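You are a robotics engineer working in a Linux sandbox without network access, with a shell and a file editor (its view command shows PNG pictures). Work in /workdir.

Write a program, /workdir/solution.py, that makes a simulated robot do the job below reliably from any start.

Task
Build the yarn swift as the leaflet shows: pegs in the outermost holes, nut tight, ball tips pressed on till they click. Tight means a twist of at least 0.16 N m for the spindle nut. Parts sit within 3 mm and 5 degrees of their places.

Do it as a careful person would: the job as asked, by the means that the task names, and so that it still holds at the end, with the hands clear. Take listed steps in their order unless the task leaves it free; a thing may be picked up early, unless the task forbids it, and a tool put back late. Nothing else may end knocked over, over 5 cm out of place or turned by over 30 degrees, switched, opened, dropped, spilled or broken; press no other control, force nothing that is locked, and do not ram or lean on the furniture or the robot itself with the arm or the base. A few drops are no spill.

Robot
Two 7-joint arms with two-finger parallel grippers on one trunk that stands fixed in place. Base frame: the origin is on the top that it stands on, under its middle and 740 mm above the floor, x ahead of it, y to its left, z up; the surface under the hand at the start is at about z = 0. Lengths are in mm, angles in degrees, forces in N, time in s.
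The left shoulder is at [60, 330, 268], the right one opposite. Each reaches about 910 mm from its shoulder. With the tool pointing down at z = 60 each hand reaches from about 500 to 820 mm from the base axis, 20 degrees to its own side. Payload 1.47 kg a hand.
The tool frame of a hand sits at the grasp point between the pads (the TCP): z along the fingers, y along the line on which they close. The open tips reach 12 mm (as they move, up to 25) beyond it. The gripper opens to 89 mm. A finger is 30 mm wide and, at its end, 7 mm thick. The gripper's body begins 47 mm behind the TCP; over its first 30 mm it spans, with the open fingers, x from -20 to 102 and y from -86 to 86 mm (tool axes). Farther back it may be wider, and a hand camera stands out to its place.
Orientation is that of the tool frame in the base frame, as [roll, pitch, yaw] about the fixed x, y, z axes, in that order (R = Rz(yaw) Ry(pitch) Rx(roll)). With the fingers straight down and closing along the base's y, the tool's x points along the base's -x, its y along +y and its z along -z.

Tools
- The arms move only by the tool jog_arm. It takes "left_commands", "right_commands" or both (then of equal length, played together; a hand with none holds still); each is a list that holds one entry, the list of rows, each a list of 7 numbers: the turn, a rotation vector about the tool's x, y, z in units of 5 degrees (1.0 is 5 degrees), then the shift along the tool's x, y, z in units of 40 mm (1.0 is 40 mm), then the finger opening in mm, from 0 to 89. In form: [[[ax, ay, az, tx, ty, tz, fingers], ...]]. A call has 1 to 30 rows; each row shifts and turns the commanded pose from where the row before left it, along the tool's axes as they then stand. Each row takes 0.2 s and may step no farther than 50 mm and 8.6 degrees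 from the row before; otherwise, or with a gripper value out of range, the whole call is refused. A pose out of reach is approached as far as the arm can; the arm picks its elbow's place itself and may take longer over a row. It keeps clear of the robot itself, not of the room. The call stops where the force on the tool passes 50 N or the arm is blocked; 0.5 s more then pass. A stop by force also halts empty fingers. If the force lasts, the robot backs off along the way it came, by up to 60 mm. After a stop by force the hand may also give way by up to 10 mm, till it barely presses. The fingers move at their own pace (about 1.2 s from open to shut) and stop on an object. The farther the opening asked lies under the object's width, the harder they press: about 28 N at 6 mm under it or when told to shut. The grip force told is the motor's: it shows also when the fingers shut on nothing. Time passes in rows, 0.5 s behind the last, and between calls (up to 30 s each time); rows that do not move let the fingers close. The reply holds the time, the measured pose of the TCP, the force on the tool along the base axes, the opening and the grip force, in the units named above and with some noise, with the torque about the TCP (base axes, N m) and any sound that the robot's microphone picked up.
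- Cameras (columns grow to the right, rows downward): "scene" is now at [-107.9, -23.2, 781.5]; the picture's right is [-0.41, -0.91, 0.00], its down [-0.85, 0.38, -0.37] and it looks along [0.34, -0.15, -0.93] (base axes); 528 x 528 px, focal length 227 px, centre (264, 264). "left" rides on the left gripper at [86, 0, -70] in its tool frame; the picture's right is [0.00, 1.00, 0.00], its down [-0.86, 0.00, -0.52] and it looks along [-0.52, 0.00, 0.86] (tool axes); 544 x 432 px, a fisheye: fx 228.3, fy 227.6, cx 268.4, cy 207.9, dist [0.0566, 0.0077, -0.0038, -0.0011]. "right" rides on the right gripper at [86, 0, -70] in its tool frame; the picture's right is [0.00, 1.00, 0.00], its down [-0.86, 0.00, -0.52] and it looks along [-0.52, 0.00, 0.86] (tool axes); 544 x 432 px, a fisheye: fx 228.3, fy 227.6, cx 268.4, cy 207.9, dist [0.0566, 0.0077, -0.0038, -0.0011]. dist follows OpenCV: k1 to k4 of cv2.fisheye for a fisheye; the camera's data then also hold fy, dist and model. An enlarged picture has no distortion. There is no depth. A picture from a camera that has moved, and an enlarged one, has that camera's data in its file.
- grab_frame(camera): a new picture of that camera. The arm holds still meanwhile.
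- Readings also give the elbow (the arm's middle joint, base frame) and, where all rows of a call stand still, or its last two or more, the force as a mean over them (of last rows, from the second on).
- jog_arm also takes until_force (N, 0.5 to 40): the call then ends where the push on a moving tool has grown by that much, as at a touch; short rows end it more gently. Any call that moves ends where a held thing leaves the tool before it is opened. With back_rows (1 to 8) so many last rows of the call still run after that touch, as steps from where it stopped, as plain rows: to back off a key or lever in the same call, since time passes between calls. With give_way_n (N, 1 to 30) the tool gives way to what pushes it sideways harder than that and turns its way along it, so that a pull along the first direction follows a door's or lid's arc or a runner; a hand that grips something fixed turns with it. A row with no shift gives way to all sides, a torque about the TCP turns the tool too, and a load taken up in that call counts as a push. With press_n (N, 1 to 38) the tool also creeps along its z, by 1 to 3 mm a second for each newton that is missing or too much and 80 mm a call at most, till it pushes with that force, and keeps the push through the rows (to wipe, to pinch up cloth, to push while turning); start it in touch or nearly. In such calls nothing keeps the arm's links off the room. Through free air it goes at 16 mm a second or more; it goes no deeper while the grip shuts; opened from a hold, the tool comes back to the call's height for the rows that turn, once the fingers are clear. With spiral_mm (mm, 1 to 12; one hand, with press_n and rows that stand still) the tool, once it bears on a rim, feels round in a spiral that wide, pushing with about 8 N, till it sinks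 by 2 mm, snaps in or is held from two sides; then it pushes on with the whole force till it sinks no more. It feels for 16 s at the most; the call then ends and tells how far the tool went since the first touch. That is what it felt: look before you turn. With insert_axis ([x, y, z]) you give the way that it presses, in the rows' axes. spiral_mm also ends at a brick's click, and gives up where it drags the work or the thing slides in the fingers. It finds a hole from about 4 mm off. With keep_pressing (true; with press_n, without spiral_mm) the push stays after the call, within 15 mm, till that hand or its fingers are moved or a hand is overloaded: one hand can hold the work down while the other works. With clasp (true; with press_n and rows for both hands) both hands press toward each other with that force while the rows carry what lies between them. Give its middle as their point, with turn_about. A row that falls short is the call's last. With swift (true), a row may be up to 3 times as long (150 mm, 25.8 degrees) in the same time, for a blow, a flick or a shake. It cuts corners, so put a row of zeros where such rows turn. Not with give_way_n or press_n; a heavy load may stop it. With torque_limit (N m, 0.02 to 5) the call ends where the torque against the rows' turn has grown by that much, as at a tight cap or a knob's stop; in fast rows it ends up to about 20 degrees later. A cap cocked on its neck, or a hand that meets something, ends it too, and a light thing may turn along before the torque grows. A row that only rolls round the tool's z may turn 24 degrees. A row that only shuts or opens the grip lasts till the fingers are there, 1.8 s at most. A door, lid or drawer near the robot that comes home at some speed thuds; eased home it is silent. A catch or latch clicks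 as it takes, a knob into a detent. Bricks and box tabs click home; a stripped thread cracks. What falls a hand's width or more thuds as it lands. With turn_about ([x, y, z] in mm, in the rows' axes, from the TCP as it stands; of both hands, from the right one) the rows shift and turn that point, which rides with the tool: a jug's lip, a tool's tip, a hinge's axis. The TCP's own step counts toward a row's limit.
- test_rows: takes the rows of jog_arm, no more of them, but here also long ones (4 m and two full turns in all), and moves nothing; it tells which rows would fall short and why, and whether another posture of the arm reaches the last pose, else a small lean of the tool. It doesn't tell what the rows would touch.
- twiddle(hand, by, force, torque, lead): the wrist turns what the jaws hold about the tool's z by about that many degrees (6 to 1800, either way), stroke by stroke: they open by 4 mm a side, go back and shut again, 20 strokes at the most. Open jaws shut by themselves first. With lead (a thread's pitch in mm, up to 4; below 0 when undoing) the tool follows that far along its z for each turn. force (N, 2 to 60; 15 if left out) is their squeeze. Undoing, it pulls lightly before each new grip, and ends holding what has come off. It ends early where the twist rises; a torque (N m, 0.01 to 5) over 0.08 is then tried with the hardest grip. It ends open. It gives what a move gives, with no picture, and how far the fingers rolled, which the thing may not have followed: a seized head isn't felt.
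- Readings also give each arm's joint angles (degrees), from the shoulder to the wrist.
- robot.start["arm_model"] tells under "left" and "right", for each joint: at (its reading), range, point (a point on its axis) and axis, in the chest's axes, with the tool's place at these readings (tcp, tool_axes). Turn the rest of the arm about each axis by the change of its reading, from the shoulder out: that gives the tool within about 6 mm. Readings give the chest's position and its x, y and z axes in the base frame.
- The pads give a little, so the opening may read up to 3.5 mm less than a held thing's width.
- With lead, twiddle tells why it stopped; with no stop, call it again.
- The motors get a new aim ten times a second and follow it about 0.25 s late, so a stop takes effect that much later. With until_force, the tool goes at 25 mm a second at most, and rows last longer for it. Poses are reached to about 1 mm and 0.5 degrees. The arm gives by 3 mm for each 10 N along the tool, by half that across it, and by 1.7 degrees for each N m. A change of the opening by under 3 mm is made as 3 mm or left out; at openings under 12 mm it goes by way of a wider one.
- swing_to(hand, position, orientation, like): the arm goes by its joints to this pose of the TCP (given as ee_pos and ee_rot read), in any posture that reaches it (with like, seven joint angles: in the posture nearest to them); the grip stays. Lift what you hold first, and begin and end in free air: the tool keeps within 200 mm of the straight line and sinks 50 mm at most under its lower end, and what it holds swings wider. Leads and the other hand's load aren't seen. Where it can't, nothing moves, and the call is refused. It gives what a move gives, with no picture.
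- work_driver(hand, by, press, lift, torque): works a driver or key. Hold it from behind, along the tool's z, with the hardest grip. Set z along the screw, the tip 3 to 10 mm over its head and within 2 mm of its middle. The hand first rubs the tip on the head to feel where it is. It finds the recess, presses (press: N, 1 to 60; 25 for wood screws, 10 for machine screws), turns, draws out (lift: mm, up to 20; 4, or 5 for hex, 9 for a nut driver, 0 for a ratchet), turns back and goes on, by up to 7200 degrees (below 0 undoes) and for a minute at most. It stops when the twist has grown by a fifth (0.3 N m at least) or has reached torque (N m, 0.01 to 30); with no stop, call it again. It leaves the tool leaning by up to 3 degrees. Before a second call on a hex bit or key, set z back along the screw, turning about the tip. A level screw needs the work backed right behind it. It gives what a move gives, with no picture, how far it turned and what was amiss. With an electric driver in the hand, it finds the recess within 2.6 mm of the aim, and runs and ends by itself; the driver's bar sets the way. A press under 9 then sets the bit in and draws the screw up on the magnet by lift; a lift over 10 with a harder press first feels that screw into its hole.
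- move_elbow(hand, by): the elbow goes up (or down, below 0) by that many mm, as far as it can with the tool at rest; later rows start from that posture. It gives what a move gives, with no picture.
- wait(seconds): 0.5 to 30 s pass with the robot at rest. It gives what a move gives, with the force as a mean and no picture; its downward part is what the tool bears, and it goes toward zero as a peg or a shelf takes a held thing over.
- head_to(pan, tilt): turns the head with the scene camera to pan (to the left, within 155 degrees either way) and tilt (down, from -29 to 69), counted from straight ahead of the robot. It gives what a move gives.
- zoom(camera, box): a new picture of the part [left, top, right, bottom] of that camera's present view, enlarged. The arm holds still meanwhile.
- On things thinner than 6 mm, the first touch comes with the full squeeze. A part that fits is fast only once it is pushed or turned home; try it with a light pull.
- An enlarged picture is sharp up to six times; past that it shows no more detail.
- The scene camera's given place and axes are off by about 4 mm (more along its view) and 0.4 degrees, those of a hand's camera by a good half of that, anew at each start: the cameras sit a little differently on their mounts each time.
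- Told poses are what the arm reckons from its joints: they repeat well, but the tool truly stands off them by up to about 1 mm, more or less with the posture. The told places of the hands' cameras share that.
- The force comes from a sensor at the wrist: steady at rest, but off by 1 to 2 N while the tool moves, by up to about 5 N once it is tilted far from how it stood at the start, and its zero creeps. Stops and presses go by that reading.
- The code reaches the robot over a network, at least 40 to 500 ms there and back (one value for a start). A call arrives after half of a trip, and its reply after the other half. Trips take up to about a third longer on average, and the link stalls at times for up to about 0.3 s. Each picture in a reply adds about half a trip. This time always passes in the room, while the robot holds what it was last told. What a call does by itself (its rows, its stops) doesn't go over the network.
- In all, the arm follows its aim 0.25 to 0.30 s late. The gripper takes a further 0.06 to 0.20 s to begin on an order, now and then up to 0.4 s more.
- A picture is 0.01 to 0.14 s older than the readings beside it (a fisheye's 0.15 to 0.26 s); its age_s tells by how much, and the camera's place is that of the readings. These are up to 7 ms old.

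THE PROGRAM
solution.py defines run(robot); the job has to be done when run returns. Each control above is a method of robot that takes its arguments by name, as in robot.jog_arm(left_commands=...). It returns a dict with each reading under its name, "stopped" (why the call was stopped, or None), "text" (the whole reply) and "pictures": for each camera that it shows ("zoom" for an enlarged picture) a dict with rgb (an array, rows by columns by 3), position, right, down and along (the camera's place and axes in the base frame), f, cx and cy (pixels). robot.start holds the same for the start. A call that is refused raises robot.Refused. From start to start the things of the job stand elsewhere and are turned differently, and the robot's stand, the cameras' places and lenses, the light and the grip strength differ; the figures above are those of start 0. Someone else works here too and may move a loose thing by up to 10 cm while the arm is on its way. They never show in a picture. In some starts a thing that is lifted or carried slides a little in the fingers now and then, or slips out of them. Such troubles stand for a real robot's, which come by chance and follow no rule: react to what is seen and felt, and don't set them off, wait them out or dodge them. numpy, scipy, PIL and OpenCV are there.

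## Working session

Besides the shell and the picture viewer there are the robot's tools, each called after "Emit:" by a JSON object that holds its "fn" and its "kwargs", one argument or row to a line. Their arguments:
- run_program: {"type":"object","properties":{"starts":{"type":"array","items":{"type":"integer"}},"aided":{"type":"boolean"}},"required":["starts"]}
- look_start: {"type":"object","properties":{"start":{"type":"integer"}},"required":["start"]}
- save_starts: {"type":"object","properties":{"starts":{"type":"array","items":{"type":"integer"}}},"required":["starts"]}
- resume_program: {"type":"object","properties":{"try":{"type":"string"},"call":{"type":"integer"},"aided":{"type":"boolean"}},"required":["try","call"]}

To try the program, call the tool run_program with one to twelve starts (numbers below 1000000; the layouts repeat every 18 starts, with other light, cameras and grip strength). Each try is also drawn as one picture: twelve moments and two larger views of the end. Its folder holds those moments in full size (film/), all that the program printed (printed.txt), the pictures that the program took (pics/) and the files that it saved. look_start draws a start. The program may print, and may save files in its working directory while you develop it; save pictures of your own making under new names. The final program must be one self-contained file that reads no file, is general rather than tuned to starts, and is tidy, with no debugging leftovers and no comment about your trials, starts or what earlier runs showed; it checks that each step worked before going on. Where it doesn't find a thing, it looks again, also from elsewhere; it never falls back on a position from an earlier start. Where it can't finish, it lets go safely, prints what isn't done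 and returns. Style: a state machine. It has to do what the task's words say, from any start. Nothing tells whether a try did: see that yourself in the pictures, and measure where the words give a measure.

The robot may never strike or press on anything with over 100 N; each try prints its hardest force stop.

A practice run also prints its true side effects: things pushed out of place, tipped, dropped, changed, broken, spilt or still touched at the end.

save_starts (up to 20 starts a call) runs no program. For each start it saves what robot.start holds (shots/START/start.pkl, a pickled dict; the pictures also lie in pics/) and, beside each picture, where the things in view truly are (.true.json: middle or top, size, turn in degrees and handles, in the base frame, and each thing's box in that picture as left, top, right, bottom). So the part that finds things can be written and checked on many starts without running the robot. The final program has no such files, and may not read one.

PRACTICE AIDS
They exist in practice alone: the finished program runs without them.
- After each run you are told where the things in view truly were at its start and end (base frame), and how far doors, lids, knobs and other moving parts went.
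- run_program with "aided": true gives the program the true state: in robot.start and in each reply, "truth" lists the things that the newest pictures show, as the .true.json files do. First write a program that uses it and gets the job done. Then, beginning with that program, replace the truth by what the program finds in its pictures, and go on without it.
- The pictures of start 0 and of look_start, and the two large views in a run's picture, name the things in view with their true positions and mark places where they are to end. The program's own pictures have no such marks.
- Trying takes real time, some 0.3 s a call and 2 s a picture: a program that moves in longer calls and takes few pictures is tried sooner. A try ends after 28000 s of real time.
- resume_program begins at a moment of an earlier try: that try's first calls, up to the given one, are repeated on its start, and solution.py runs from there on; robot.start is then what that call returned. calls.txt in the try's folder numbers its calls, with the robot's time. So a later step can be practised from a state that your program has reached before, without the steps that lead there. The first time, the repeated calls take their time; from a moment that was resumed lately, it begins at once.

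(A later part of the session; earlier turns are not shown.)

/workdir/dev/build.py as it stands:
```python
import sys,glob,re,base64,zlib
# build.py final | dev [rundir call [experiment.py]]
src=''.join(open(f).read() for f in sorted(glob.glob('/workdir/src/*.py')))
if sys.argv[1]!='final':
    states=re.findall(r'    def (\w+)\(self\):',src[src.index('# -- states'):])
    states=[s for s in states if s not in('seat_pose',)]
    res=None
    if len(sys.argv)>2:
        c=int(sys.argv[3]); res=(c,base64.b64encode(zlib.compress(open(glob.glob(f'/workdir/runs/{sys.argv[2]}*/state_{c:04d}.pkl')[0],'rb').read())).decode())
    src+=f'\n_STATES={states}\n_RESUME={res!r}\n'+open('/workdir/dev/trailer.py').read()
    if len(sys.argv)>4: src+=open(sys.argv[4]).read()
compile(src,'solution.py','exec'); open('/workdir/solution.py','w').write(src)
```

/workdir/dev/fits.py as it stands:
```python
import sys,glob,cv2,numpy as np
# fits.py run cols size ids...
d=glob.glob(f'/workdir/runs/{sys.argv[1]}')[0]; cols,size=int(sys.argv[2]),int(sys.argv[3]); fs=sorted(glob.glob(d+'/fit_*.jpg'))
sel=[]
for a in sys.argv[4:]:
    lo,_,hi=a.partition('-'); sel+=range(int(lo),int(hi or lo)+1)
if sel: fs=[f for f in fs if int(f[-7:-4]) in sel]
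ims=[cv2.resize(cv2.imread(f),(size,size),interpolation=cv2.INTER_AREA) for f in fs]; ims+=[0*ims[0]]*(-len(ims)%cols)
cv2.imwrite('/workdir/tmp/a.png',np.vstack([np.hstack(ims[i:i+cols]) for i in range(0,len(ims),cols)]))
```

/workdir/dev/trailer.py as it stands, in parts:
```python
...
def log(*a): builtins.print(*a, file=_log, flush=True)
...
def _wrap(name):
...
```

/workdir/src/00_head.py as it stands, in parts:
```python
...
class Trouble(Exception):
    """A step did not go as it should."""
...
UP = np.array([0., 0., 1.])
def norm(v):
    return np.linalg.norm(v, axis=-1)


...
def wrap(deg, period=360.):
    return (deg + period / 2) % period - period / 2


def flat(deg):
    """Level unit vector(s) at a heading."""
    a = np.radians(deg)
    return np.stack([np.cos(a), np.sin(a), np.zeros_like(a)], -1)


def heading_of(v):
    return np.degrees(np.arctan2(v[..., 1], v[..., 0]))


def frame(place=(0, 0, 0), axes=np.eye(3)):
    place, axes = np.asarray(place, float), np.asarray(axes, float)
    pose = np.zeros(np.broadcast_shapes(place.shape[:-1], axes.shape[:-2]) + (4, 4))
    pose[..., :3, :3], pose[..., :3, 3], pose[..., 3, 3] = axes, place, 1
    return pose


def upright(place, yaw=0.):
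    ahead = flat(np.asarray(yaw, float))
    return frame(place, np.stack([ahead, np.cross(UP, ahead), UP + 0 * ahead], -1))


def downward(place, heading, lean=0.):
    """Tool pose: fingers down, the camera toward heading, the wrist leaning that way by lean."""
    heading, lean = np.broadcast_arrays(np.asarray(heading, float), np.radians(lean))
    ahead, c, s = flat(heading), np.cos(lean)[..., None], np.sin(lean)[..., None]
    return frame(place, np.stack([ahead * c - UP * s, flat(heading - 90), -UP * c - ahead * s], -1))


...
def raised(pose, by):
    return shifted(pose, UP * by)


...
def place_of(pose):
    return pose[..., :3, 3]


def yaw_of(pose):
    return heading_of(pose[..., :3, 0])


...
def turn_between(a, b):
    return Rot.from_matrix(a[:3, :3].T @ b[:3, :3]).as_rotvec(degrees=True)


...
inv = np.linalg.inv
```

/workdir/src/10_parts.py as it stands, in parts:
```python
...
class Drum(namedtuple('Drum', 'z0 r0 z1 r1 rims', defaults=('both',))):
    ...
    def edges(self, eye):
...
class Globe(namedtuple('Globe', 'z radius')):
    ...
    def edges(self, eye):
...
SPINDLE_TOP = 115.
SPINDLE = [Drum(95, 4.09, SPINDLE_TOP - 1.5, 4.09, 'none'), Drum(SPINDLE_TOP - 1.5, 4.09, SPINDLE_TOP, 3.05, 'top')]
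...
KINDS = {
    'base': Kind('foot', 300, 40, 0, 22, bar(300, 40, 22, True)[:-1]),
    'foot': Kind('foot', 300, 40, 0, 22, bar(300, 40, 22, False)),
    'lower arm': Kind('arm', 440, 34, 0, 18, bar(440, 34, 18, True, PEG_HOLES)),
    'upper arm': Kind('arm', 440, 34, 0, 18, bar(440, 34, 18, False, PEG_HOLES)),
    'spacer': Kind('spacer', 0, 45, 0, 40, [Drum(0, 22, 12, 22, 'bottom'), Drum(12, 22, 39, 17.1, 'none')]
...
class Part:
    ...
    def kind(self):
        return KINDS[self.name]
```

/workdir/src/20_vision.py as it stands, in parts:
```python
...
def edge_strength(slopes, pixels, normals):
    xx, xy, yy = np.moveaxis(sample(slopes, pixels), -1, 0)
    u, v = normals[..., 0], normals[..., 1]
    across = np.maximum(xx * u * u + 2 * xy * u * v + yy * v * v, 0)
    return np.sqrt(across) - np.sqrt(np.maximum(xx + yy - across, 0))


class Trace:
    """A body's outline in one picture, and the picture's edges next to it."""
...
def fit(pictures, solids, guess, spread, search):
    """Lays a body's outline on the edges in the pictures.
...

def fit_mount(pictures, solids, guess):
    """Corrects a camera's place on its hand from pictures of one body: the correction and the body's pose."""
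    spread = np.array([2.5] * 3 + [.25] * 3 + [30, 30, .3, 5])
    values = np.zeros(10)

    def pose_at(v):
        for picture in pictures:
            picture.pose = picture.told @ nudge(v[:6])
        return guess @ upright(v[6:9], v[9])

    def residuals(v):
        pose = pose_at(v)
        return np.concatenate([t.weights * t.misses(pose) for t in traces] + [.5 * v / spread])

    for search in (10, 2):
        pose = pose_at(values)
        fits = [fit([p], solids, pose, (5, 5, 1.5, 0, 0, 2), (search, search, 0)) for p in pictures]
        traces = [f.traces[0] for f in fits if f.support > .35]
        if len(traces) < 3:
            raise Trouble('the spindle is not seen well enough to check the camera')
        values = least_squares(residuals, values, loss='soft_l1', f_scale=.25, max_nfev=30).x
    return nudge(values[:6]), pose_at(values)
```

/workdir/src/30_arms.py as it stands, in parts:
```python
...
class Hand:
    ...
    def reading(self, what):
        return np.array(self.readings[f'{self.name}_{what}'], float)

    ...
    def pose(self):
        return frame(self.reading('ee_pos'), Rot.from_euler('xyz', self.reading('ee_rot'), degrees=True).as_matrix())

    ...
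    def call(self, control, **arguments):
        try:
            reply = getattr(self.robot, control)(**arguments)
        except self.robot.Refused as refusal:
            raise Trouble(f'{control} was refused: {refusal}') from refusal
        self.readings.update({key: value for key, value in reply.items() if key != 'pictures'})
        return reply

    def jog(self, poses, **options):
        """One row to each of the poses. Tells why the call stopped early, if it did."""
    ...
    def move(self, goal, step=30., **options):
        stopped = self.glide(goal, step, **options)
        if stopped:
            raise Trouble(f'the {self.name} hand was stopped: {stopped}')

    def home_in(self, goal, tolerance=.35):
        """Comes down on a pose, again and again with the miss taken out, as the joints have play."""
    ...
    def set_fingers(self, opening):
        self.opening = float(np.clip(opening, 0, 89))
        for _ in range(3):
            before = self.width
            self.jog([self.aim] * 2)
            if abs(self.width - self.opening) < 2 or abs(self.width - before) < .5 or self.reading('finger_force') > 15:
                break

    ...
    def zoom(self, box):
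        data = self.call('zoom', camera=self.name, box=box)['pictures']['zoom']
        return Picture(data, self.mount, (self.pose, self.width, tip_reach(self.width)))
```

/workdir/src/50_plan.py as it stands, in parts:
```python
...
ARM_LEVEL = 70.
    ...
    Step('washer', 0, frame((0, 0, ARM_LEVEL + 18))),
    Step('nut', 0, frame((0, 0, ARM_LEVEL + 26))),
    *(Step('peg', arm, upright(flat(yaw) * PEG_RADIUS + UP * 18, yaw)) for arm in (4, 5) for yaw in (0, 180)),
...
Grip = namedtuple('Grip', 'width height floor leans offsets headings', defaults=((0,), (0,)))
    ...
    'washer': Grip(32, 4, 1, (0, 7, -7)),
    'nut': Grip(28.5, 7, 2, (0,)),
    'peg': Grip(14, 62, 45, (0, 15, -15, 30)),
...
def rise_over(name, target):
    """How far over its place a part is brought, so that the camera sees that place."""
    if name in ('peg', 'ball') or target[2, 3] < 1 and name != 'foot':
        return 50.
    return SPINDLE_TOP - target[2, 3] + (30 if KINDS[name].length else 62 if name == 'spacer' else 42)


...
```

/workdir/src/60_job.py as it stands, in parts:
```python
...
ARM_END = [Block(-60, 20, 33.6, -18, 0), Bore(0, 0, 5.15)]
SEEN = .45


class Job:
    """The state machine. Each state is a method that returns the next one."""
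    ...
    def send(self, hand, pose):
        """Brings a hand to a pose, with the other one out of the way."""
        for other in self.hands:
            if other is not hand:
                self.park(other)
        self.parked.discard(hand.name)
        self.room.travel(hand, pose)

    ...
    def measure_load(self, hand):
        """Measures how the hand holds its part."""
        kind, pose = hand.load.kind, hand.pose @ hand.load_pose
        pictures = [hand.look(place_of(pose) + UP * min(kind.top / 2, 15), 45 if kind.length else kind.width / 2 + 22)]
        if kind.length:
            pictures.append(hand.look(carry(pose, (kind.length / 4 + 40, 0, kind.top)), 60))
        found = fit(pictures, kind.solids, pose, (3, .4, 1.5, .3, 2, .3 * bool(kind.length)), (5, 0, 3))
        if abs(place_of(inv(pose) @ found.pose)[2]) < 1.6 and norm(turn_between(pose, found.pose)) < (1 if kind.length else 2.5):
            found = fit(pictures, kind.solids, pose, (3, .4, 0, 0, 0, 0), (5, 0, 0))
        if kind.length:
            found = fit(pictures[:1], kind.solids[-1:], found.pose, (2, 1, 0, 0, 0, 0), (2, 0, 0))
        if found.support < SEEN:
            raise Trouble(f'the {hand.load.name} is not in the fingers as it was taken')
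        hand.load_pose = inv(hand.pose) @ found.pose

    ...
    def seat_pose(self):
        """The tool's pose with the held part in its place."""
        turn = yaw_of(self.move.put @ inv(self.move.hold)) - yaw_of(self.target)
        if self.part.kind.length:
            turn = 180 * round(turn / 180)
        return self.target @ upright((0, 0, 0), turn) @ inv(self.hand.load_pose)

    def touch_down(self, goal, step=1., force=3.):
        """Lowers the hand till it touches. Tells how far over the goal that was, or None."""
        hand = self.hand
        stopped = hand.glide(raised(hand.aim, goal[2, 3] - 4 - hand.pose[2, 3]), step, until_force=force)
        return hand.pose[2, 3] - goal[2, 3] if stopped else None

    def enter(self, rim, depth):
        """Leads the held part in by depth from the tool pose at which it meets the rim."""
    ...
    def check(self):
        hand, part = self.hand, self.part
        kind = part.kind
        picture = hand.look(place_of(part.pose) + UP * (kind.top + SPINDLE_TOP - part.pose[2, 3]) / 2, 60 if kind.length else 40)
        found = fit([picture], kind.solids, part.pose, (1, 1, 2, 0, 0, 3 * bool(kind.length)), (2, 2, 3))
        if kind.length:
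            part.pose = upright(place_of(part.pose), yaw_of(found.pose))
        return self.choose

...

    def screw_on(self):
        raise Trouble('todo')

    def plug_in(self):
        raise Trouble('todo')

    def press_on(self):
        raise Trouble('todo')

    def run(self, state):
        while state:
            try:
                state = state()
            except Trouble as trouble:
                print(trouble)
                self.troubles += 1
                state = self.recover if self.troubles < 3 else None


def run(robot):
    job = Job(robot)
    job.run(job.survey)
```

Emit:
{"fn": "resume_program", "kwargs": {
  "try": "018_start16",
  "call": 221
}}

```text
start 16: the program ran to its end; ended at 493 s after 5 calls; force stops 0; side effects: none; picture: runs/019_start16/film.png
truly, at the start (base frame, mm): 
truly, at the end (base frame, mm): swift base middle [282.0, -223.0, 58.0], turned -112.0 degrees; cross foot middle [282.0, -223.0, 11.0], turned -21.0 degrees; spacer column middle [282.0, -223.0, 42.0], turned -42.0 degrees; bearing ring middle [282.0, -223.0, 92.0], turned 36.0 degrees; swift arm middle [282.0, -223.0, 79.0], turned 70.0 degrees; swift arm middle [282.0, -224.0, 79.0], turned -20.0 degrees; yarn peg middle [205.0, -515.0, 64.0], turned -81.0 degrees; yarn peg middle [260.0, -506.0, 64.0], turned -81.0 degrees; yarn peg middle [314.0, -497.0, 64.0], turned -81.0 degrees; yarn peg middle [368.0, -489.0, 64.0], turned -81.0 degrees; spindle nut middle [282.0, -223.0, 106.0], turned -89.0 degrees; ball tip middle [347.0, -574.0, 12.0], turned -8.0 degrees; peg block middle [287.0, -502.0, 11.0], turned -81.0 degrees; leaflet middle [590.0, -182.0, 133.0], turned -94.0 degrees
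```

```bash
cd /workdir && grep -v "^left_\|^chest\|^head" runs/019_start16/log.txt | cut -c1-700; python3 dev/fits.py 019_start16 2 500
```

```text
  222 387s jog_a r 2 {'press_n': 3} [ 281.5 -223.7  131.6] [-179.8    0.1   69.9] F [-1.6 -1.1  0.6] T [ 5 -9  2] w 29.9 27.7
joints [ 25.5 -40.    0.1 167.6   0.1  52.6 -44.4]
  223 429s twidd r  {'by': 720, 'force': 15, 'torque': 0.22, 'lead': 1.25} [ 281.9 -223.3  129. ] [ 179.9    0.  -110.7] F [-0.5 -0.3  0.3] T [ 7 -6  2] w 44.9 0.0 fingers rolled: 720.0 strokes: 5
time_s: 429.1
right_ee_pos: [281.9, -223.3, 129.0]
right_ee_rot: [179.9, 0.0, -110.7]
right_contact_force: [-0.5, -0.3, 0.3]
right_mean force: [-0.48, -0.26, 0.36]
right_ft_torque: [0.07, -0.06, 0.02]
right_width: 44.9
right_finger_force: 0.0
right_joint angles: [-6.6, -46.3, 35.0, 166.4, 29.4, 57.9, 113.1]
right_elbow: [-117.0, -278.9, 501.9]
fingers rolled: 720.0
strokes: 5
  fit 1 look sup 0.88 n 90 at [ 281.7 -222.5  102.3] d [-1.8 -0.8  0. ] [0. 0. 0.]
  225 492s twidd r  {'by': 1800, 'force': 15, 'torque': 0.22, 'lead': 1.25} [ 281.7 -223.4  126.4] [179.8   0.7 179.2] F [-0.6 -0.7  0.6] T [13 -7  3] w 44.9 0.1 fingers rolled: 970.0 strokes: 6
time_s: 492.3
right_ee_pos: [281.7, -223.4, 126.4]
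right_ee_rot: [179.8, 0.7, 179.2]
right_contact_force: [-0.6, -0.7, 0.6]
right_mean force: [-0.43, -0.79, 0.68]
right_ft_torque: [0.13, -0.07, 0.03]
right_width: 44.9
right_finger_force: 0.1
right_joint angles: [-17.5, -53.8, 46.4, 166.1, 40.9, 63.2, 174.3]
right_elbow: [-134.1, -228.9, 470.1]
fingers rolled: 970.0
strokes: 6
  fit 2 look sup 0.85 n 90 at [ 281.7 -223.2   99.7] d [-1.2 -0.5  0. ] [0. 0. 0.]
```

View /workdir/tmp/a.png

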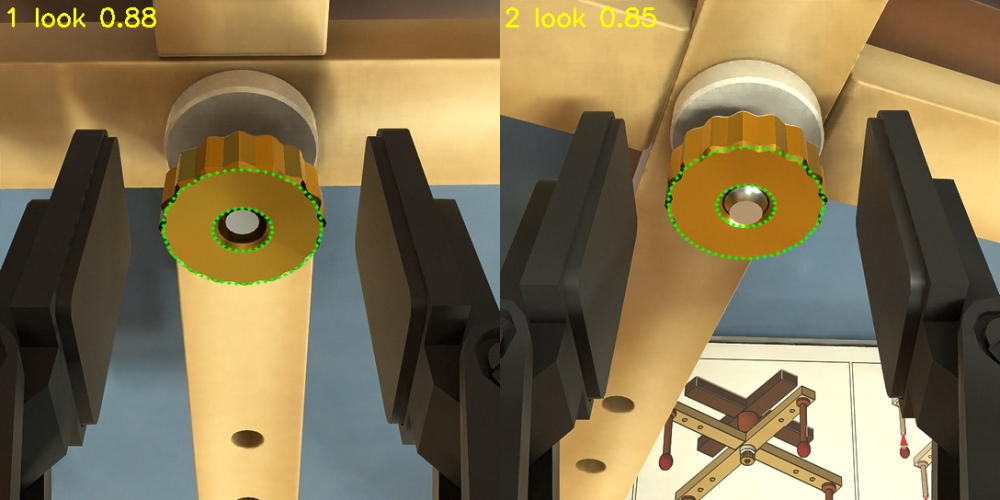

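```bash
cd /workdir && tail -4 runs/019_start16/calls.txt | cut -c1-150; cat > tmp/e.py <<'E'

def experiment(job, name):
    hand = job.hand
    hand.readings.update({k: v for k, v in hand.robot.start.items() if k != 'pictures'}); hand.aim = hand.pose; _N['calls'] = 226
    def look():
        p = hand.look(place_of(job.target) + UP * 10, 40)
        fit([p], KINDS['nut'].solids, raised(job.target, hand.pose[2, 3] - 26.7 - 96), (1, 1, 0, 0, 0, 0), (1, 1, 0))
    for k in range(3):
        r = hand.call('twiddle', hand=hand.name, by=1800, force=15, torque=.22, lead=1.25); hand.aim = hand.pose
        log(r['text'], [(a, b) for a, b in r.items() if not a.startswith(('left', 'right', 'text', 'chest'))]); look()
E
python3 dev/build.py dev 018_start16 221 tmp/e.py
```

```text
223 429.1 s twiddle
224 429.5 s zoom
225 492.3 s twiddle
226 492.6 s zoom
```

Emit:
{"fn": "resume_program", "kwargs": {
  "try": "019_start16",
  "call": 226
}}

```text
start 16: the program ran to its end; ended at 572 s after 6 calls; force stops 0; side effects: none; picture: runs/020_start16/film.png
truly, at the start (base frame, mm): 
truly, at the end (base frame, mm): swift base middle [281.0, -223.0, 58.0], turned -180.0 degrees; cross foot middle [281.0, -223.0, 11.0], turned -88.0 degrees; spacer column middle [281.0, -223.0, 42.0], turned -110.0 degrees; bearing ring middle [281.0, -223.0, 92.0], turned 14.0 degrees; swift arm middle [281.0, -223.0, 79.0], turned 48.0 degrees; swift arm middle [281.0, -223.0, 79.0], turned -42.0 degrees; spindle nut middle [281.0, -223.0, 105.0], turned 92.0 degrees; peg block middle [287.0, -502.0, 11.0], turned -81.0 degrees; leaflet middle [590.0, -182.0, 133.0], turned -94.0 degrees
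```

```bash
cd /workdir && grep -v "^left_\|^chest\|^head\|^right_\(ee\|co\|wi\|fi\|el\)" runs/020_start16/log.txt | cut -c1-700; python3 dev/fits.py 020_start16 3 500
```

```text
  227 541s twidd r  {'by': 1800, 'force': 15, 'torque': 0.22, 'lead': 1.25} [ 281.4 -223.2  123.9] [-179.1    0.2  -64.1] F [-0.5 -0.5  0.8] T [ 8 -7  2] w 45.2 0.0 fingers rolled: 465.0 strokes: 5 stopped: the twist at the wrist rose to the torque asked for
time_s: 541.2
right_mean force: [-0.38, -0.38, 0.71]
right_ft_torque: [0.08, -0.07, 0.02]
right_joint angles: [4.8, -42.7, 23.6, 168.6, 20.3, 52.5, 74.3]
fingers rolled: 465.0
strokes: 5
stopped: the twist at the wrist rose to the torque asked for [('stopped', 'the twist at the wrist rose to the torque asked for'), ('time_s', 541.2), ('head pan, tilt', [-21.8, 67.7]), ('fingers rolled', 465.0), ('strokes', 5), ('pictures', {})]
  fit 1 look sup 0.87 n 90 at [ 281.5 -222.9   97.2] d [-1.4 -0.8  0. ] [0. 0. 0.]
  229 555s twidd r  {'by': 1800, 'force': 15, 'torque': 0.22, 'lead': 1.25} [ 281.3 -223.1  123.8] [-179.2    0.3  -91.4] F [-0.8 -0.2  0.6] T [  4 -11   1] w 44.0 0.0 fingers rolled: 11.0 strokes: 2 stopped: the twist at the wrist rose to the torque asked for
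time_s: 555.4
right_mean force: [-0.68, -0.14, 0.69]
right_ft_torque: [0.04, -0.11, 0.01]
right_joint angles: [-0.5, -44.4, 29.7, 168.2, 25.3, 54.1, 97.9]
fingers rolled: 11.0
strokes: 2
stopped: the twist at the wrist rose to the torque asked for [('stopped', 'the twist at the wrist rose to the torque asked for'), ('time_s', 555.4), ('head pan, tilt', [-21.8, 67.7]), ('fingers rolled', 11.0), ('strokes', 2), ('pictures', {})]
  fit 2 look sup 0.87 n 90 at [ 281.3 -223.2   97.1] d [-1.  -0.9  0. ] [0. 0. 0.]
  231 571s twidd r  {'by': 1800, 'force': 15, 'torque': 0.22, 'lead': 1.25} [ 280.7 -223.   124. ] [-179.1   -0.1  -76.4] F [-0.2 -0.3  0.9] T [ 5 -3  1] w 44.4 0.1 fingers rolled: 34.0 strokes: 2 stopped: the twist at the wrist rose to the torque asked for
time_s: 571.3
right_mean force: [-0.43, -0.2, 0.81]
right_ft_torque: [0.05, -0.03, 0.01]
right_joint angles: [2.6, -43.6, 26.7, 168.5, 22.5, 53.2, 85.3]
fingers rolled: 34.0
strokes: 2
stopped: the twist at the wrist rose to the torque asked for [('stopped', 'the twist at the wrist rose to the torque asked for'), ('time_s', 571.3), ('head pan, tilt', [-21.8, 67.7]), ('fingers rolled', 34.0), ('strokes', 2), ('pictures', {})]
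  fit 3 look sup 0.90 n 90 at [ 280.8 -222.5   97.3] d [-1.5 -1.7  0. ] [0. 0. 0.]
```

View /workdir/tmp/a.png

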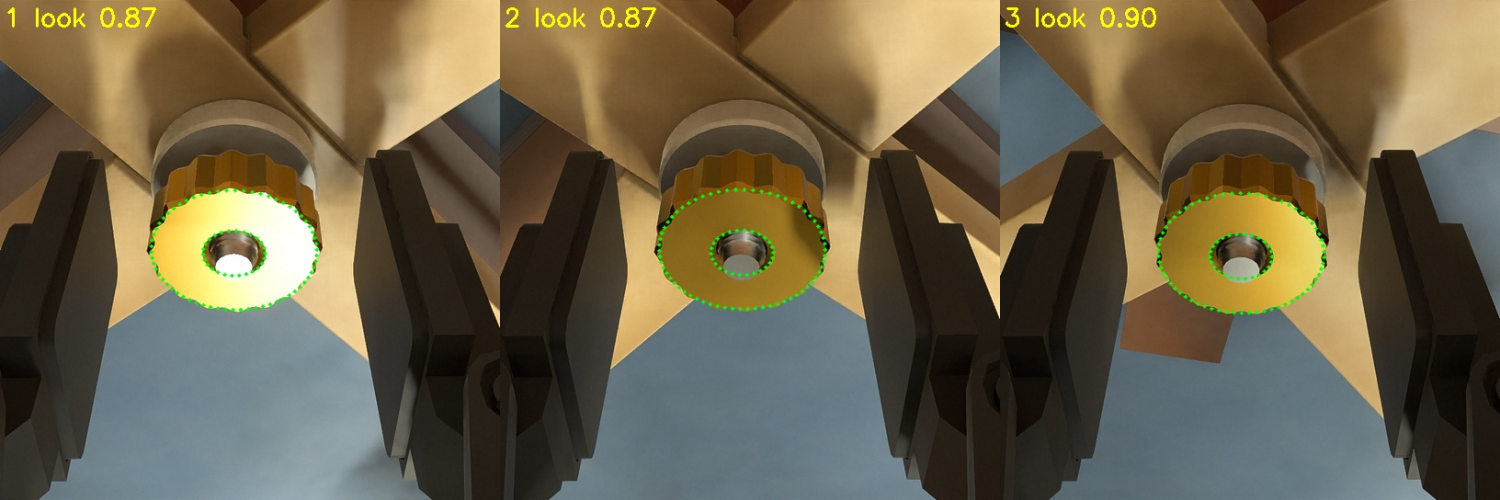

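```bash
cd /workdir && cat > tmp/e.py <<'E'

def experiment(job, name):
    hand = job.hand
    hand.readings.update({k: v for k, v in hand.robot.start.items() if k != 'pictures'}); hand.aim = hand.pose; _N['calls'] = 226
    log(hand.chain.limits)
    def look():
        p = hand.look(place_of(job.target) + UP * 10, 40)
        fit([p], KINDS['nut'].solids, raised(job.target, 2), (3, 3, 0, 0, 0, 0), (3, 3, 0))
        fit([p], SPINDLE[1:], job.built[0].pose, (3, 3, 0, 0, 0, 0), (3, 3, 0))
        hand.call('grab_frame', camera=hand.name)
    look()
    for k in range(3):
        r = hand.call('twiddle', hand=hand.name, by=1800, force=15, torque=.07, lead=1.25); hand.aim = hand.pose
        look()
        if r['stopped']: break
    log(hand.joints)
    hand.opening = 44; 
    hand.set_fingers(0)
    hand.jog([hand.aim] * 4, press_n=14)
    for k in range(3):
        hand.jog([hand.aim @ upright((0, 0, 0), 1.5 * (i + 1)) for i in range(20)], press_n=14, torque_limit=.24 if k == 0 else .05)
        hand.call('wait', seconds=.5)
        look()
    hand.set_fingers(44)
    look()
E
python3 dev/build.py dev 018_start16 221 tmp/e.py
```

```text
(no output)
```

Emit:
{"fn": "resume_program", "kwargs": {
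  "try": "019_start16",
  "call": 226
}}

```text
start 16: the program ran to its end; ended at 568 s after 22 calls; force stops 0; side effects: none; picture: runs/021_start16/film.png
truly, at the start (base frame, mm): 
truly, at the end (base frame, mm): swift base middle [282.0, -223.0, 58.0], turned -105.0 degrees; cross foot middle [282.0, -223.0, 11.0], turned -16.0 degrees; spacer column middle [282.0, -223.0, 42.0], turned -38.0 degrees; bearing ring middle [283.0, -222.0, 92.0], turned 37.0 degrees; swift arm middle [282.0, -223.0, 79.0], turned 71.0 degrees; swift arm middle [282.0, -223.0, 79.0], turned -19.0 degrees; yarn peg middle [260.0, -506.0, 64.0], turned -81.0 degrees; spindle nut middle [282.0, -223.0, 105.0], turned 175.0 degrees; peg block middle [287.0, -502.0, 11.0], turned -81.0 degrees; leaflet middle [590.0, -182.0, 133.0], turned -94.0 degrees
```

```bash
cd /workdir && cut -c1-330 runs/021_start16/log.txt; ls runs/021_start16/pics | tail -20
```

```text
[[-175.  175.]
 [-116.  118.]
 [-175.  175.]
 [  -3.  181.]
 [-175.  175.]
 [ -95.  178.]
 [-175.  175.]]
  fit 1 look sup 0.87 n 90 at [ 283.3 -223.5   98. ] d [-1.4  1.   0. ] [0. 0. 0.]
  fit 2 look sup 0.97 n 24 at [ 281.8 -223.3    0. ] d [-1.1 -0.4  0. ] [0. 0. 0.]
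  229 545s twidd r  {'by': 1800, 'force': 15, 'torque': 0.07, 'lead': 1.25} [ 281.5 -223.1  124.4] [-179.2   -0.1  -35.6] F [-0.6 -0.3  0.4] T [ 7 -8  2] w 45.2 0.2 fingers rolled: 440.0 strokes: 5 stopped: the twist at the wrist rose to the torque asked for
  fit 3 look sup 0.91 n 90 at [ 282.  -223.3   98. ] d [-1.2 -0.3  0. ] [0. 0. 0.]
  fit 4 look sup 1.00 n 24 at [ 282.1 -223.3    0. ] d [-1.2 -0.2  0. ] [0. 0. 0.]
[ 10.2 -41.4  17.4 168.8  15.1  51.4  49.7]
  232 548s jog_a r 2  [ 281.5 -223.1  124.4] [-179.2   -0.1  -35.6] F [-0.7 -0.1  0.5] T [ 4 -9  1] w 29.2 27.6
  233 550s jog_a r 4 {'press_n': 14} [ 282.1 -223.2  123.4] [-179.3   -0.3  -35.8] F [-4.7 -4.7 12.8] T [-10  -5  -6] w 29.2 28.1
  234 555s jog_a r 20 {'press_n': 14, 'torque_limit': 0.24} [ 282.  -223.1  120.3] [-179.2   -0.1  -51.6] F [-1.3 -0.9  1.3] T [ 9 -7  4] w 29.2 28.0 stopped in row 12 (right hand): the torque grew by the amount asked; the commanded pose is now the measured one
  235 556s wait r  {'seconds': 0.5} [ 282.1 -223.1  120.3] [-179.3   -0.1  -51.6] F [-1.3 -1.2  1.1] T [ 6 -7  4] w 29.2 27.6
  fit 5 look sup 0.92 n 88 at [ 282.1 -222.8   98. ] d [-1.7 -0.4  0. ] [0. 0. 0.]
  fit 6 look sup 0.69 n 24 at [ 282.1 -222.9    0. ] d [-1.6 -0.3  0. ] [0. 0. 0.]
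  238 559s jog_a r 20 {'press_n': 14, 'torque_limit': 0.05} [ 282.2 -223.1  120.3] [-179.4   -0.1  -51.8] F [-1.9 -1.   1.5] T [ 5 -4 -4] w 29.2 27.4 stopped in row 2 (right hand): the torque grew by the amount asked; the commanded pose is now the measured one
  239 560s wait r  {'seconds': 0.5} [ 282.3 -223.1  120.3] [-179.4   -0.1  -51.8] F [-1.8 -1.2  0.8] T [ 5 -4 -3] w 29.2 28.3
  fit 7 look sup 0.90 n 88 at [ 282.1 -222.8   98. ] d [-1.7 -0.3  0. ] [0. 0. 0.]
  fit 8 look sup 0.61 n 24 at [ 282.2 -222.9    0. ] d [-1.6 -0.2  0. ] [0. 0. 0.]
  242 562s jog_a r 20 {'press_n': 14, 'torque_limit': 0.05} [ 282.7 -223.2  120.3] [-179.5   -0.1  -52.3] F [-1.8 -0.8  1.5] T [ 4  0 -5] w 29.2 27.3 stopped in row 2 (right hand): the torque grew by the amount asked; the commanded pose is now the measured one
  243 564s wait r  {'seconds': 0.5} [ 282.6 -223.2  120.3] [-179.5   -0.1  -52.3] F [-0.9  0.1  0.8] T [ 2 -4 -3] w 29.2 28.0
  fit 9 look sup 0.92 n 86 at [ 281.9 -222.8   98. ] d [-1.6 -0.5  0. ] [0. 0. 0.]
  fit 10 look sup 0.69 n 24 at [ 282.1 -223.     0. ] d [-1.5 -0.3  0. ] [0. 0. 0.]
  246 566s jog_a r 2  [ 282.5 -223.2  120.2] [-179.5   -0.1  -51.8] F [-0.4 -0.2  0.6] T [ 4 -5  2] w 44.0 0.1
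  fit 11 look sup 0.86 n 90 at [ 282.  -222.9   98. ] d [-1.6 -0.4  0. ] [0. 0. 0.]
  fit 12 look sup 0.63 n 24 at [ 282.2 -223.     0. ] d [-1.5 -0.2  0. ] [0. 0. 0.]
282_zoom.json
282_zoom.png
283_right.json
283_right.png
288_zoom.json
288_zoom.png
289_right.json
289_right.png
292_zoom.json
292_zoom.png
293_right.json
293_right.png
296_zoom.json
296_zoom.png
297_right.json
297_right.png
299_zoom.json
299_zoom.png
300_right.json
300_right.png
```

```bash
cd /workdir && sed -n 226,234p runs/021_start16/calls.txt | cut -c1-100; cat > tmp/e.py <<'E'

def experiment(job, name):
    hand = job.hand
    hand.readings.update({k: v for k, v in hand.robot.start.items() if k != 'pictures'}); hand.aim = hand.pose; _N['calls'] = 229
    def look():
        p = hand.look(place_of(job.target) + UP * 10, 40)
        hand.call('grab_frame', camera=hand.name)
    hand.opening = 44
    hand.move(downward((282, -223.2, 126.5), yaw_of(hand.pose)), 1)
    hand.call('wait', seconds=.5)
    hand.set_fingers(0); look()
    for k in range(14):
        hand.jog([hand.aim @ upright((0, 0, 0), 1.5 * (i + 1)) for i in range(2)])
    look()
    hand.jog([raised(hand.aim, -1), raised(hand.aim, -2)])
    for k in range(6):
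        hand.jog([hand.aim @ upright((0, 0, 0), 1.5 * (i + 1)) for i in range(2)])
    look()
    hand.set_fingers(44)
    look()
E
python3 dev/build.py dev 018_start16 221 tmp/e.py
```

```text
226 492.6 s zoom
227 493.1 s zoom
228 493.8 s grab_frame
229 544.9 s twiddle
230 545.2 s zoom
231 545.9 s grab_frame
232 547.9 s jog_arm
233 549.5 s jog_arm
234 554.9 s jog_arm
```

Emit:
{"fn": "resume_program", "kwargs": {
  "try": "021_start16",
  "call": 229
}}

```text
start 16: the program ran to its end; ended at 582 s after 33 calls; force stops 0; side effects: none; picture: runs/022_start16/film.png
truly, at the start (base frame, mm): 
truly, at the end (base frame, mm): swift base middle [283.0, -223.0, 58.0], turned -120.0 degrees; cross foot middle [283.0, -223.0, 11.0], turned -29.0 degrees; spacer column middle [282.0, -224.0, 42.0], turned -50.0 degrees; bearing ring middle [283.0, -223.0, 92.0], turned 26.0 degrees; swift arm middle [283.0, -223.0, 79.0], turned 60.0 degrees; swift arm middle [283.0, -224.0, 79.0], turned -30.0 degrees; spindle nut middle [283.0, -223.0, 105.0], turned 152.0 degrees; peg block middle [287.0, -502.0, 11.0], turned -81.0 degrees; leaflet middle [590.0, -182.0, 133.0], turned -94.0 degrees
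```

```bash
cd /workdir && cut -c1-330 runs/022_start16/log.txt; ls runs/022_start16/pics | tail -8; python3 - <<'E'
import cv2,glob,numpy as np
f=sorted(glob.glob('/workdir/runs/022_start16/pics/*zoom.png'))[-4:]
cv2.imwrite('/workdir/tmp/a.png',np.hstack([cv2.resize(cv2.imread(x),(480,480)) for x in f]))
E
```

```text
  230 546s jog_a r 3  [ 281.6 -223.   126.6] [-179.7   -0.2  -35.6] F [-0.8 -0.3  0.5] T [  6 -10   2] w 45.2 0.2
  231 548s wait r  {'seconds': 0.5} [ 281.5 -223.   126.4] [-179.7   -0.2  -35.6] F [-0.7 -0.4  0.7] T [ 7 -9  2] w 45.2 0.0
  232 550s jog_a r 2  [ 281.6 -223.1  126.5] [-179.8    0.2  -35.6] F [-1.3 -0.3  0.6] T [ 5 -7  1] w 29.2 27.4
  235 552s jog_a r 2  [ 281.6 -222.9  126.5] [-179.8    0.2  -38. ] F [-0.9  0.1  0.4] T [ 2 -9  9] w 29.2 28.1
  236 553s jog_a r 2  [ 281.6 -223.   126.5] [-179.9    0.2  -41.1] F [-0.7 -0.4  0.7] T [ 1 -9 13] w 29.2 27.7
  237 554s jog_a r 2  [ 281.6 -223.   126.5] [-179.9    0.2  -43.9] F [-0.6 -0.3  0.4] T [ 6 -9 18] w 29.2 27.9
  238 556s jog_a r 2  [ 281.5 -222.9  126.5] [-179.9    0.2  -47.2] F [-0.6 -0.4  0.6] T [ 5 -8 20] w 28.7 27.6
  239 557s jog_a r 2  [ 281.5 -222.8  126.5] [-179.9    0.2  -49.7] F [-0.6 -0.4  0.4] T [ 6 -6 24] w 28.7 27.8
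  240 558s jog_a r 2  [ 281.5 -222.8  126.5] [-179.9    0.1  -52.9] F [-0.6 -0.4  0.6] T [  6 -10  26] w 28.7 27.8
  241 559s jog_a r 2  [ 281.4 -222.7  126.5] [-179.9    0.1  -55.9] F [-0.4 -0.4  0.7] T [ 5 -4 30] w 29.2 27.8
  242 560s jog_a r 2  [ 281.4 -222.6  126.5] [-179.9    0.1  -58.8] F [-0.6 -0.8  0.3] T [ 8 -8 30] w 29.2 28.0
  243 562s jog_a r 2  [ 281.5 -222.6  126.4] [-179.9    0.1  -61.8] F [-0.6 -0.1  0.6] T [ 5 -6 30] w 29.2 28.1
  244 563s jog_a r 2  [ 281.5 -222.6  126.4] [-179.9    0.1  -64.8] F [-0.7 -0.5  0.6] T [  5 -10  38] w 29.2 27.5
  245 564s jog_a r 2  [ 282.3 -222.8  126.1] [180.    0.2 -68.3] F [-1.8  0.2  1.2] T [ 4 -2 18] w 29.2 27.5
  246 566s jog_a r 2  [ 282.2 -223.3  126. ] [180.    0.2 -70.8] F [-0.8  0.5  0.6] T [  0 -10  22] w 29.2 27.6
  247 567s jog_a r 2  [ 282.3 -223.2  126. ] [-179.9    0.1  -73.9] F [-0.8 -0.2  0.5] T [  4 -11  23] w 29.2 28.4
  248 568s jog_a r 2  [ 282.1 -223.1  126. ] [-180.     0.1  -76.8] F [-0.3 -0.9  0.7] T [ 4 -5 34] w 29.2 28.0
  251 570s jog_a r 2  [ 282.2 -223.1  126. ] [-180.     0.1  -77. ] F [-3.  -1.8  5.8] T [ 1 -2 29] w 29.2 28.0
  252 571s jog_a r 2  [ 282.2 -223.   125.7] [-180.     0.1  -80. ] F [-2.6 -0.9  5.5] T [-5  2 33] w 29.6 27.8
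  253 573s jog_a r 2  [ 282.3 -222.5  125.8] [179.9   0.1 -82.8] F [-1.6 -0.7  3.3] T [ 5 -7 31] w 29.6 27.8
  254 574s jog_a r 2  [ 282.3 -222.5  125.6] [179.9   0.2 -85.9] F [-0.1  2.3  2.5] T [ 6 -3 23] w 29.9 27.9
  255 575s jog_a r 2  [ 282.3 -222.8  125. ] [179.9   0.3 -89. ] F [-0.9  0.2  3.2] T [ 0 -3 16] w 29.9 27.7
  256 577s jog_a r 2  [ 282.2 -222.8  124.7] [-179.8    0.2  -92. ] F [-0.1  0.8  0.6] T [ 3 -5 16] w 29.6 28.0
  257 578s jog_a r 2  [ 282.3 -222.7  124.5] [-179.8    0.1  -95. ] F [-0.2  0.1  0.7] T [ 1 -9 11] w 29.6 27.9
  260 580s jog_a r 2  [ 282.  -223.5  124.5] [-179.8    0.1  -95.5] F [-0.5 -0.3  0.7] T [ 5 -7  1] w 43.5 0.1
311_zoom.json
311_zoom.png
312_right.json
312_right.png
314_zoom.json
314_zoom.png
315_right.json
315_right.png
```

View /workdir/tmp/a.png

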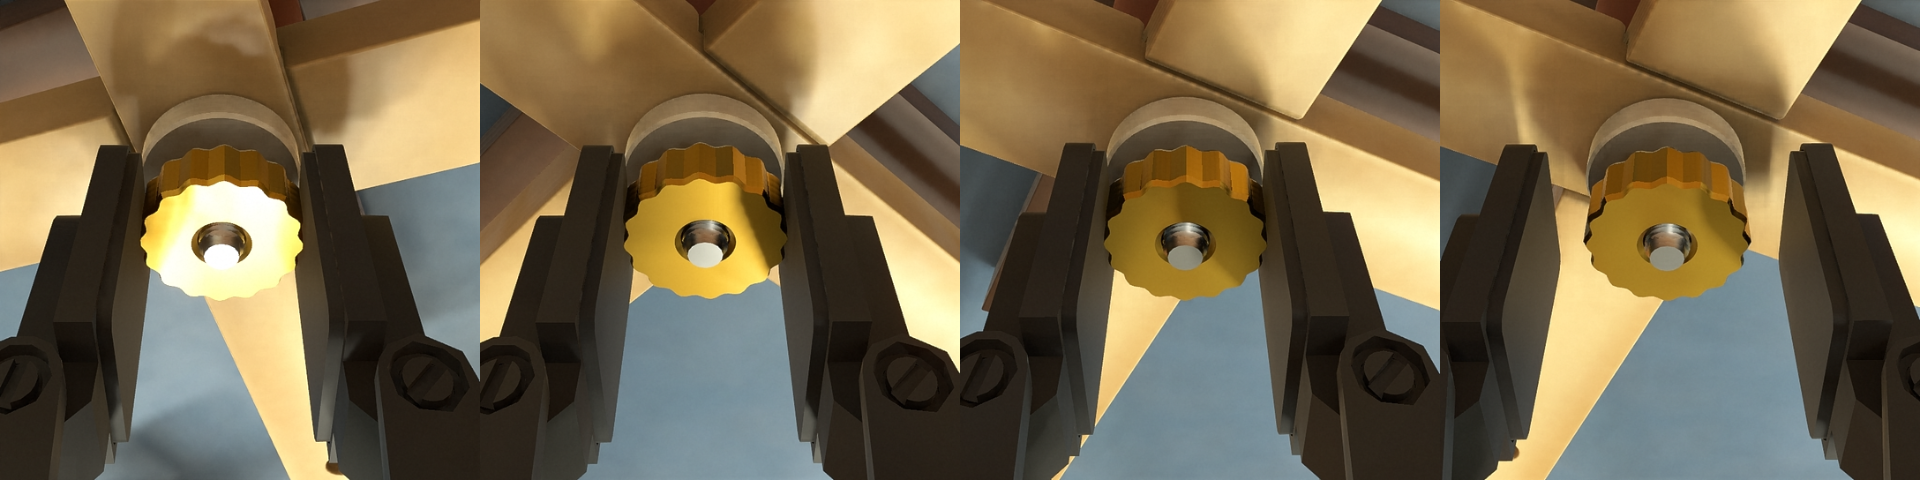

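```bash
cd /workdir && python3 - <<'E'
p='src/20_vision.py'; s=open(p).read()
s=s.replace('''def fit_mount(''','''def best_turn(picture, solids, pose, span):
    """The pose, turned about its z by up to span, at which a body's outline lies best on the picture's edges."""
    slopes, poses = picture.slopes(3), pose @ upright((0, 0, 0), np.arange(-span, span + .1, .75))

    def score(trial):
        trace = Trace(picture, solids, trial)
        if len(trace.points) < 12:
            return -1
        strength = np.nan_to_num(edge_strength(slopes, trace.pixels[None], trace.normals))
        return np.mean(strength / (abs(strength) + .04))

    return max(poses, key=score)


def fit_mount(''')
open(p,'w').write(s)
p='src/50_plan.py'; s=open(p).read()
s=s.replace("frame((0, 0, ARM_LEVEL + 26))","frame((0, 0, ARM_LEVEL + 28))").replace("'nut': Grip(28.5, 7, 2, (0,))","'nut': Grip(30.5, 7, 3, (0,))").replace("        return 50.\n","        return 60.\n")
open(p,'w').write(s)
p='src/60_job.py'; s=open(p).read()
a=s.index("    def screw_on("); b=s.index("    def run(self, state)")
s=s[:a]+'''    def screw_on(self):
        hand = self.hand
        self.enter(raised(self.seat_pose(), SPINDLE_TOP - self.target[2, 3]), 6)
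        self.touch_down(raised(hand.aim, -6), .6, 3)
        for _ in range(5):
            stopped = hand.call('twiddle', hand=hand.name, by=1800, force=15, torque=.07, lead=NUT_PITCH)['stopped']
            hand.aim, hand.opening = hand.pose, hand.width
            if stopped:
                return self.tighten
        raise Trouble('the nut does not come to a stop')

    def tighten(self):
        hand = self.hand
        hand.move(downward([*place_of(self.target)[:2], place_of(self.seat_pose())[2]], yaw_of(hand.pose)), 2)
        rest = hand.reading('ft_torque')[2]
        hand.set_fingers(0)
        for _ in range(20):
            hand.jog([hand.aim @ upright((0, 0, 0), turn) for turn in (1.5, 3)])
            if hand.reading('ft_torque')[2] - rest > NUT_TWIST:
                return self.release
        raise Trouble('the nut does not get tight')

    def measure_cross(self):
        hand, lower, upper = self.worker, self.built[4], self.built[5]
        hand.set_fingers(70)
        azimuth = heading_of(place_of(upper.pose) - hand.chain.shoulder)
        heading = azimuth + wrap(yaw_of(upper.pose) - azimuth, 180)
        self.send(hand, downward(place_of(upper.pose) + UP * 130, heading))
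        picture = hand.look(place_of(upper.pose) + flat(heading) * 70, 200)
        solids = upper.kind.solids[:-1]
        found = fit([picture], solids, best_turn(picture, solids, upper.pose, 44), (1, 1, 0, 0, 0, 2), (0, 0, 0))
        turn = yaw_of(found.pose) - yaw_of(upper.pose)
        for part in (lower, upper):
            part.pose = part.pose @ upright((0, 0, 0), turn)
        return self.choose

    def plug_in(self):
        raise Trouble('todo')

    def press_on(self):
        raise Trouble('todo')

'''+s[b:]
s=s.replace("SEEN = .45","SEEN = .45\nNUT_PITCH, NUT_TWIST = 1.25, .23")
s=s.replace('''            part.pose = upright(place_of(part.pose), yaw_of(found.pose))
        return self.choose''','''            part.pose = upright(place_of(part.pose), yaw_of(found.pose))
        return self.measure_cross if part.name == 'nut' else self.choose''')
s=s.replace('''        found = fit(pictures, kind.solids, pose, (3, .4, 1.5, .3, 2, .3 * bool(kind.length)), (5, 0, 3))
        if abs(place_of(inv(pose) @ found.pose)[2]) < 1.6 and norm(turn_between(pose, found.pose)) < (1 if kind.length else 2.5):
            found = fit(pictures, kind.solids, pose, (3, .4, 0, 0, 0, 0), (5, 0, 0))
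''','''        found = fit(pictures, kind.solids, pose, (3, .4, 0, 0, 0, 0), (5, 0, 0))
        slipped = fit(pictures, kind.solids, pose, (3, .4, 1.5, .3, 2, .3 * bool(kind.length)), (5, 0, 3))
        if slipped.support > found.support + .1:
            found = slipped
''')
open(p,'w').write(s)
E
cat > tmp/e.py <<'E'

def experiment(job, name):
    hand = job.hand
    hand.readings.update({k: v for k, v in hand.robot.start.items() if k != 'pictures'}); hand.aim = hand.pose; _N['calls'] = 229; hand.opening = 45
    job.target = raised(job.target, 2)
    def plug_in(s):
        hand.call('grab_frame', camera=hand.name)
        p = hand.look(place_of(hand.pose @ hand.load_pose) + UP * 60, 70)
        fit([p], KINDS['peg'].solids, hand.pose @ hand.load_pose, (3, .4, 1.5, .3, 2, 0), (2, 0, 2))
        seat = s.seat_pose(); log('seat', place_of(seat))
        hand.home_in(raised(seat, 24))
        for k in range(8):
            r = s.touch_down(raised(hand.aim, -26), 1, 3); log('over', hand.pose[2, 3] - seat[2, 3])
            hand.call('grab_frame', camera=hand.name)
            if hand.pose[2, 3] < seat[2, 3] + 2 or k > 1: break
        for k in range(6):
            hand.jog([raised(hand.aim, -1), raised(hand.aim, -2)])
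            if hand.reading('contact_force')[2] > 12: break
        hand.call('grab_frame', camera=hand.name)
    Job.plug_in = plug_in; _wrap('plug_in')
    job.troubles = 2
    job.run(job.tighten)
E
python3 dev/build.py dev 018_start16 221 tmp/e.py
```

```text
(no output)
```

Emit:
{"fn": "resume_program", "kwargs": {
  "try": "021_start16",
  "call": 229
}}

```text
start 16: the program ran to its end; ended at 618 s after 50 calls; force stops 0; side effects: sw peg2 is still touched; picture: runs/023_start16/film.png
truly, at the start (base frame, mm): 
truly, at the end (base frame, mm): swift base middle [282.0, -223.0, 58.0], turned -108.0 degrees; cross foot middle [282.0, -224.0, 11.0], turned -17.0 degrees; swift arm middle [282.0, -223.0, 80.0], turned 71.0 degrees; swift arm middle [282.0, -223.0, 80.0], turned -19.0 degrees; yarn peg middle [260.0, -506.0, 64.0], turned -81.0 degrees; yarn peg middle [347.0, -33.0, 117.0], turned -11.0 degrees; yarn peg middle [368.0, -489.0, 64.0], turned -81.0 degrees; spindle nut middle [282.0, -223.0, 105.0], turned 170.0 degrees; ball tip middle [347.0, -574.0, 12.0], turned -8.0 degrees; leaflet middle [590.0, -182.0, 133.0], turned -94.0 degrees
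```

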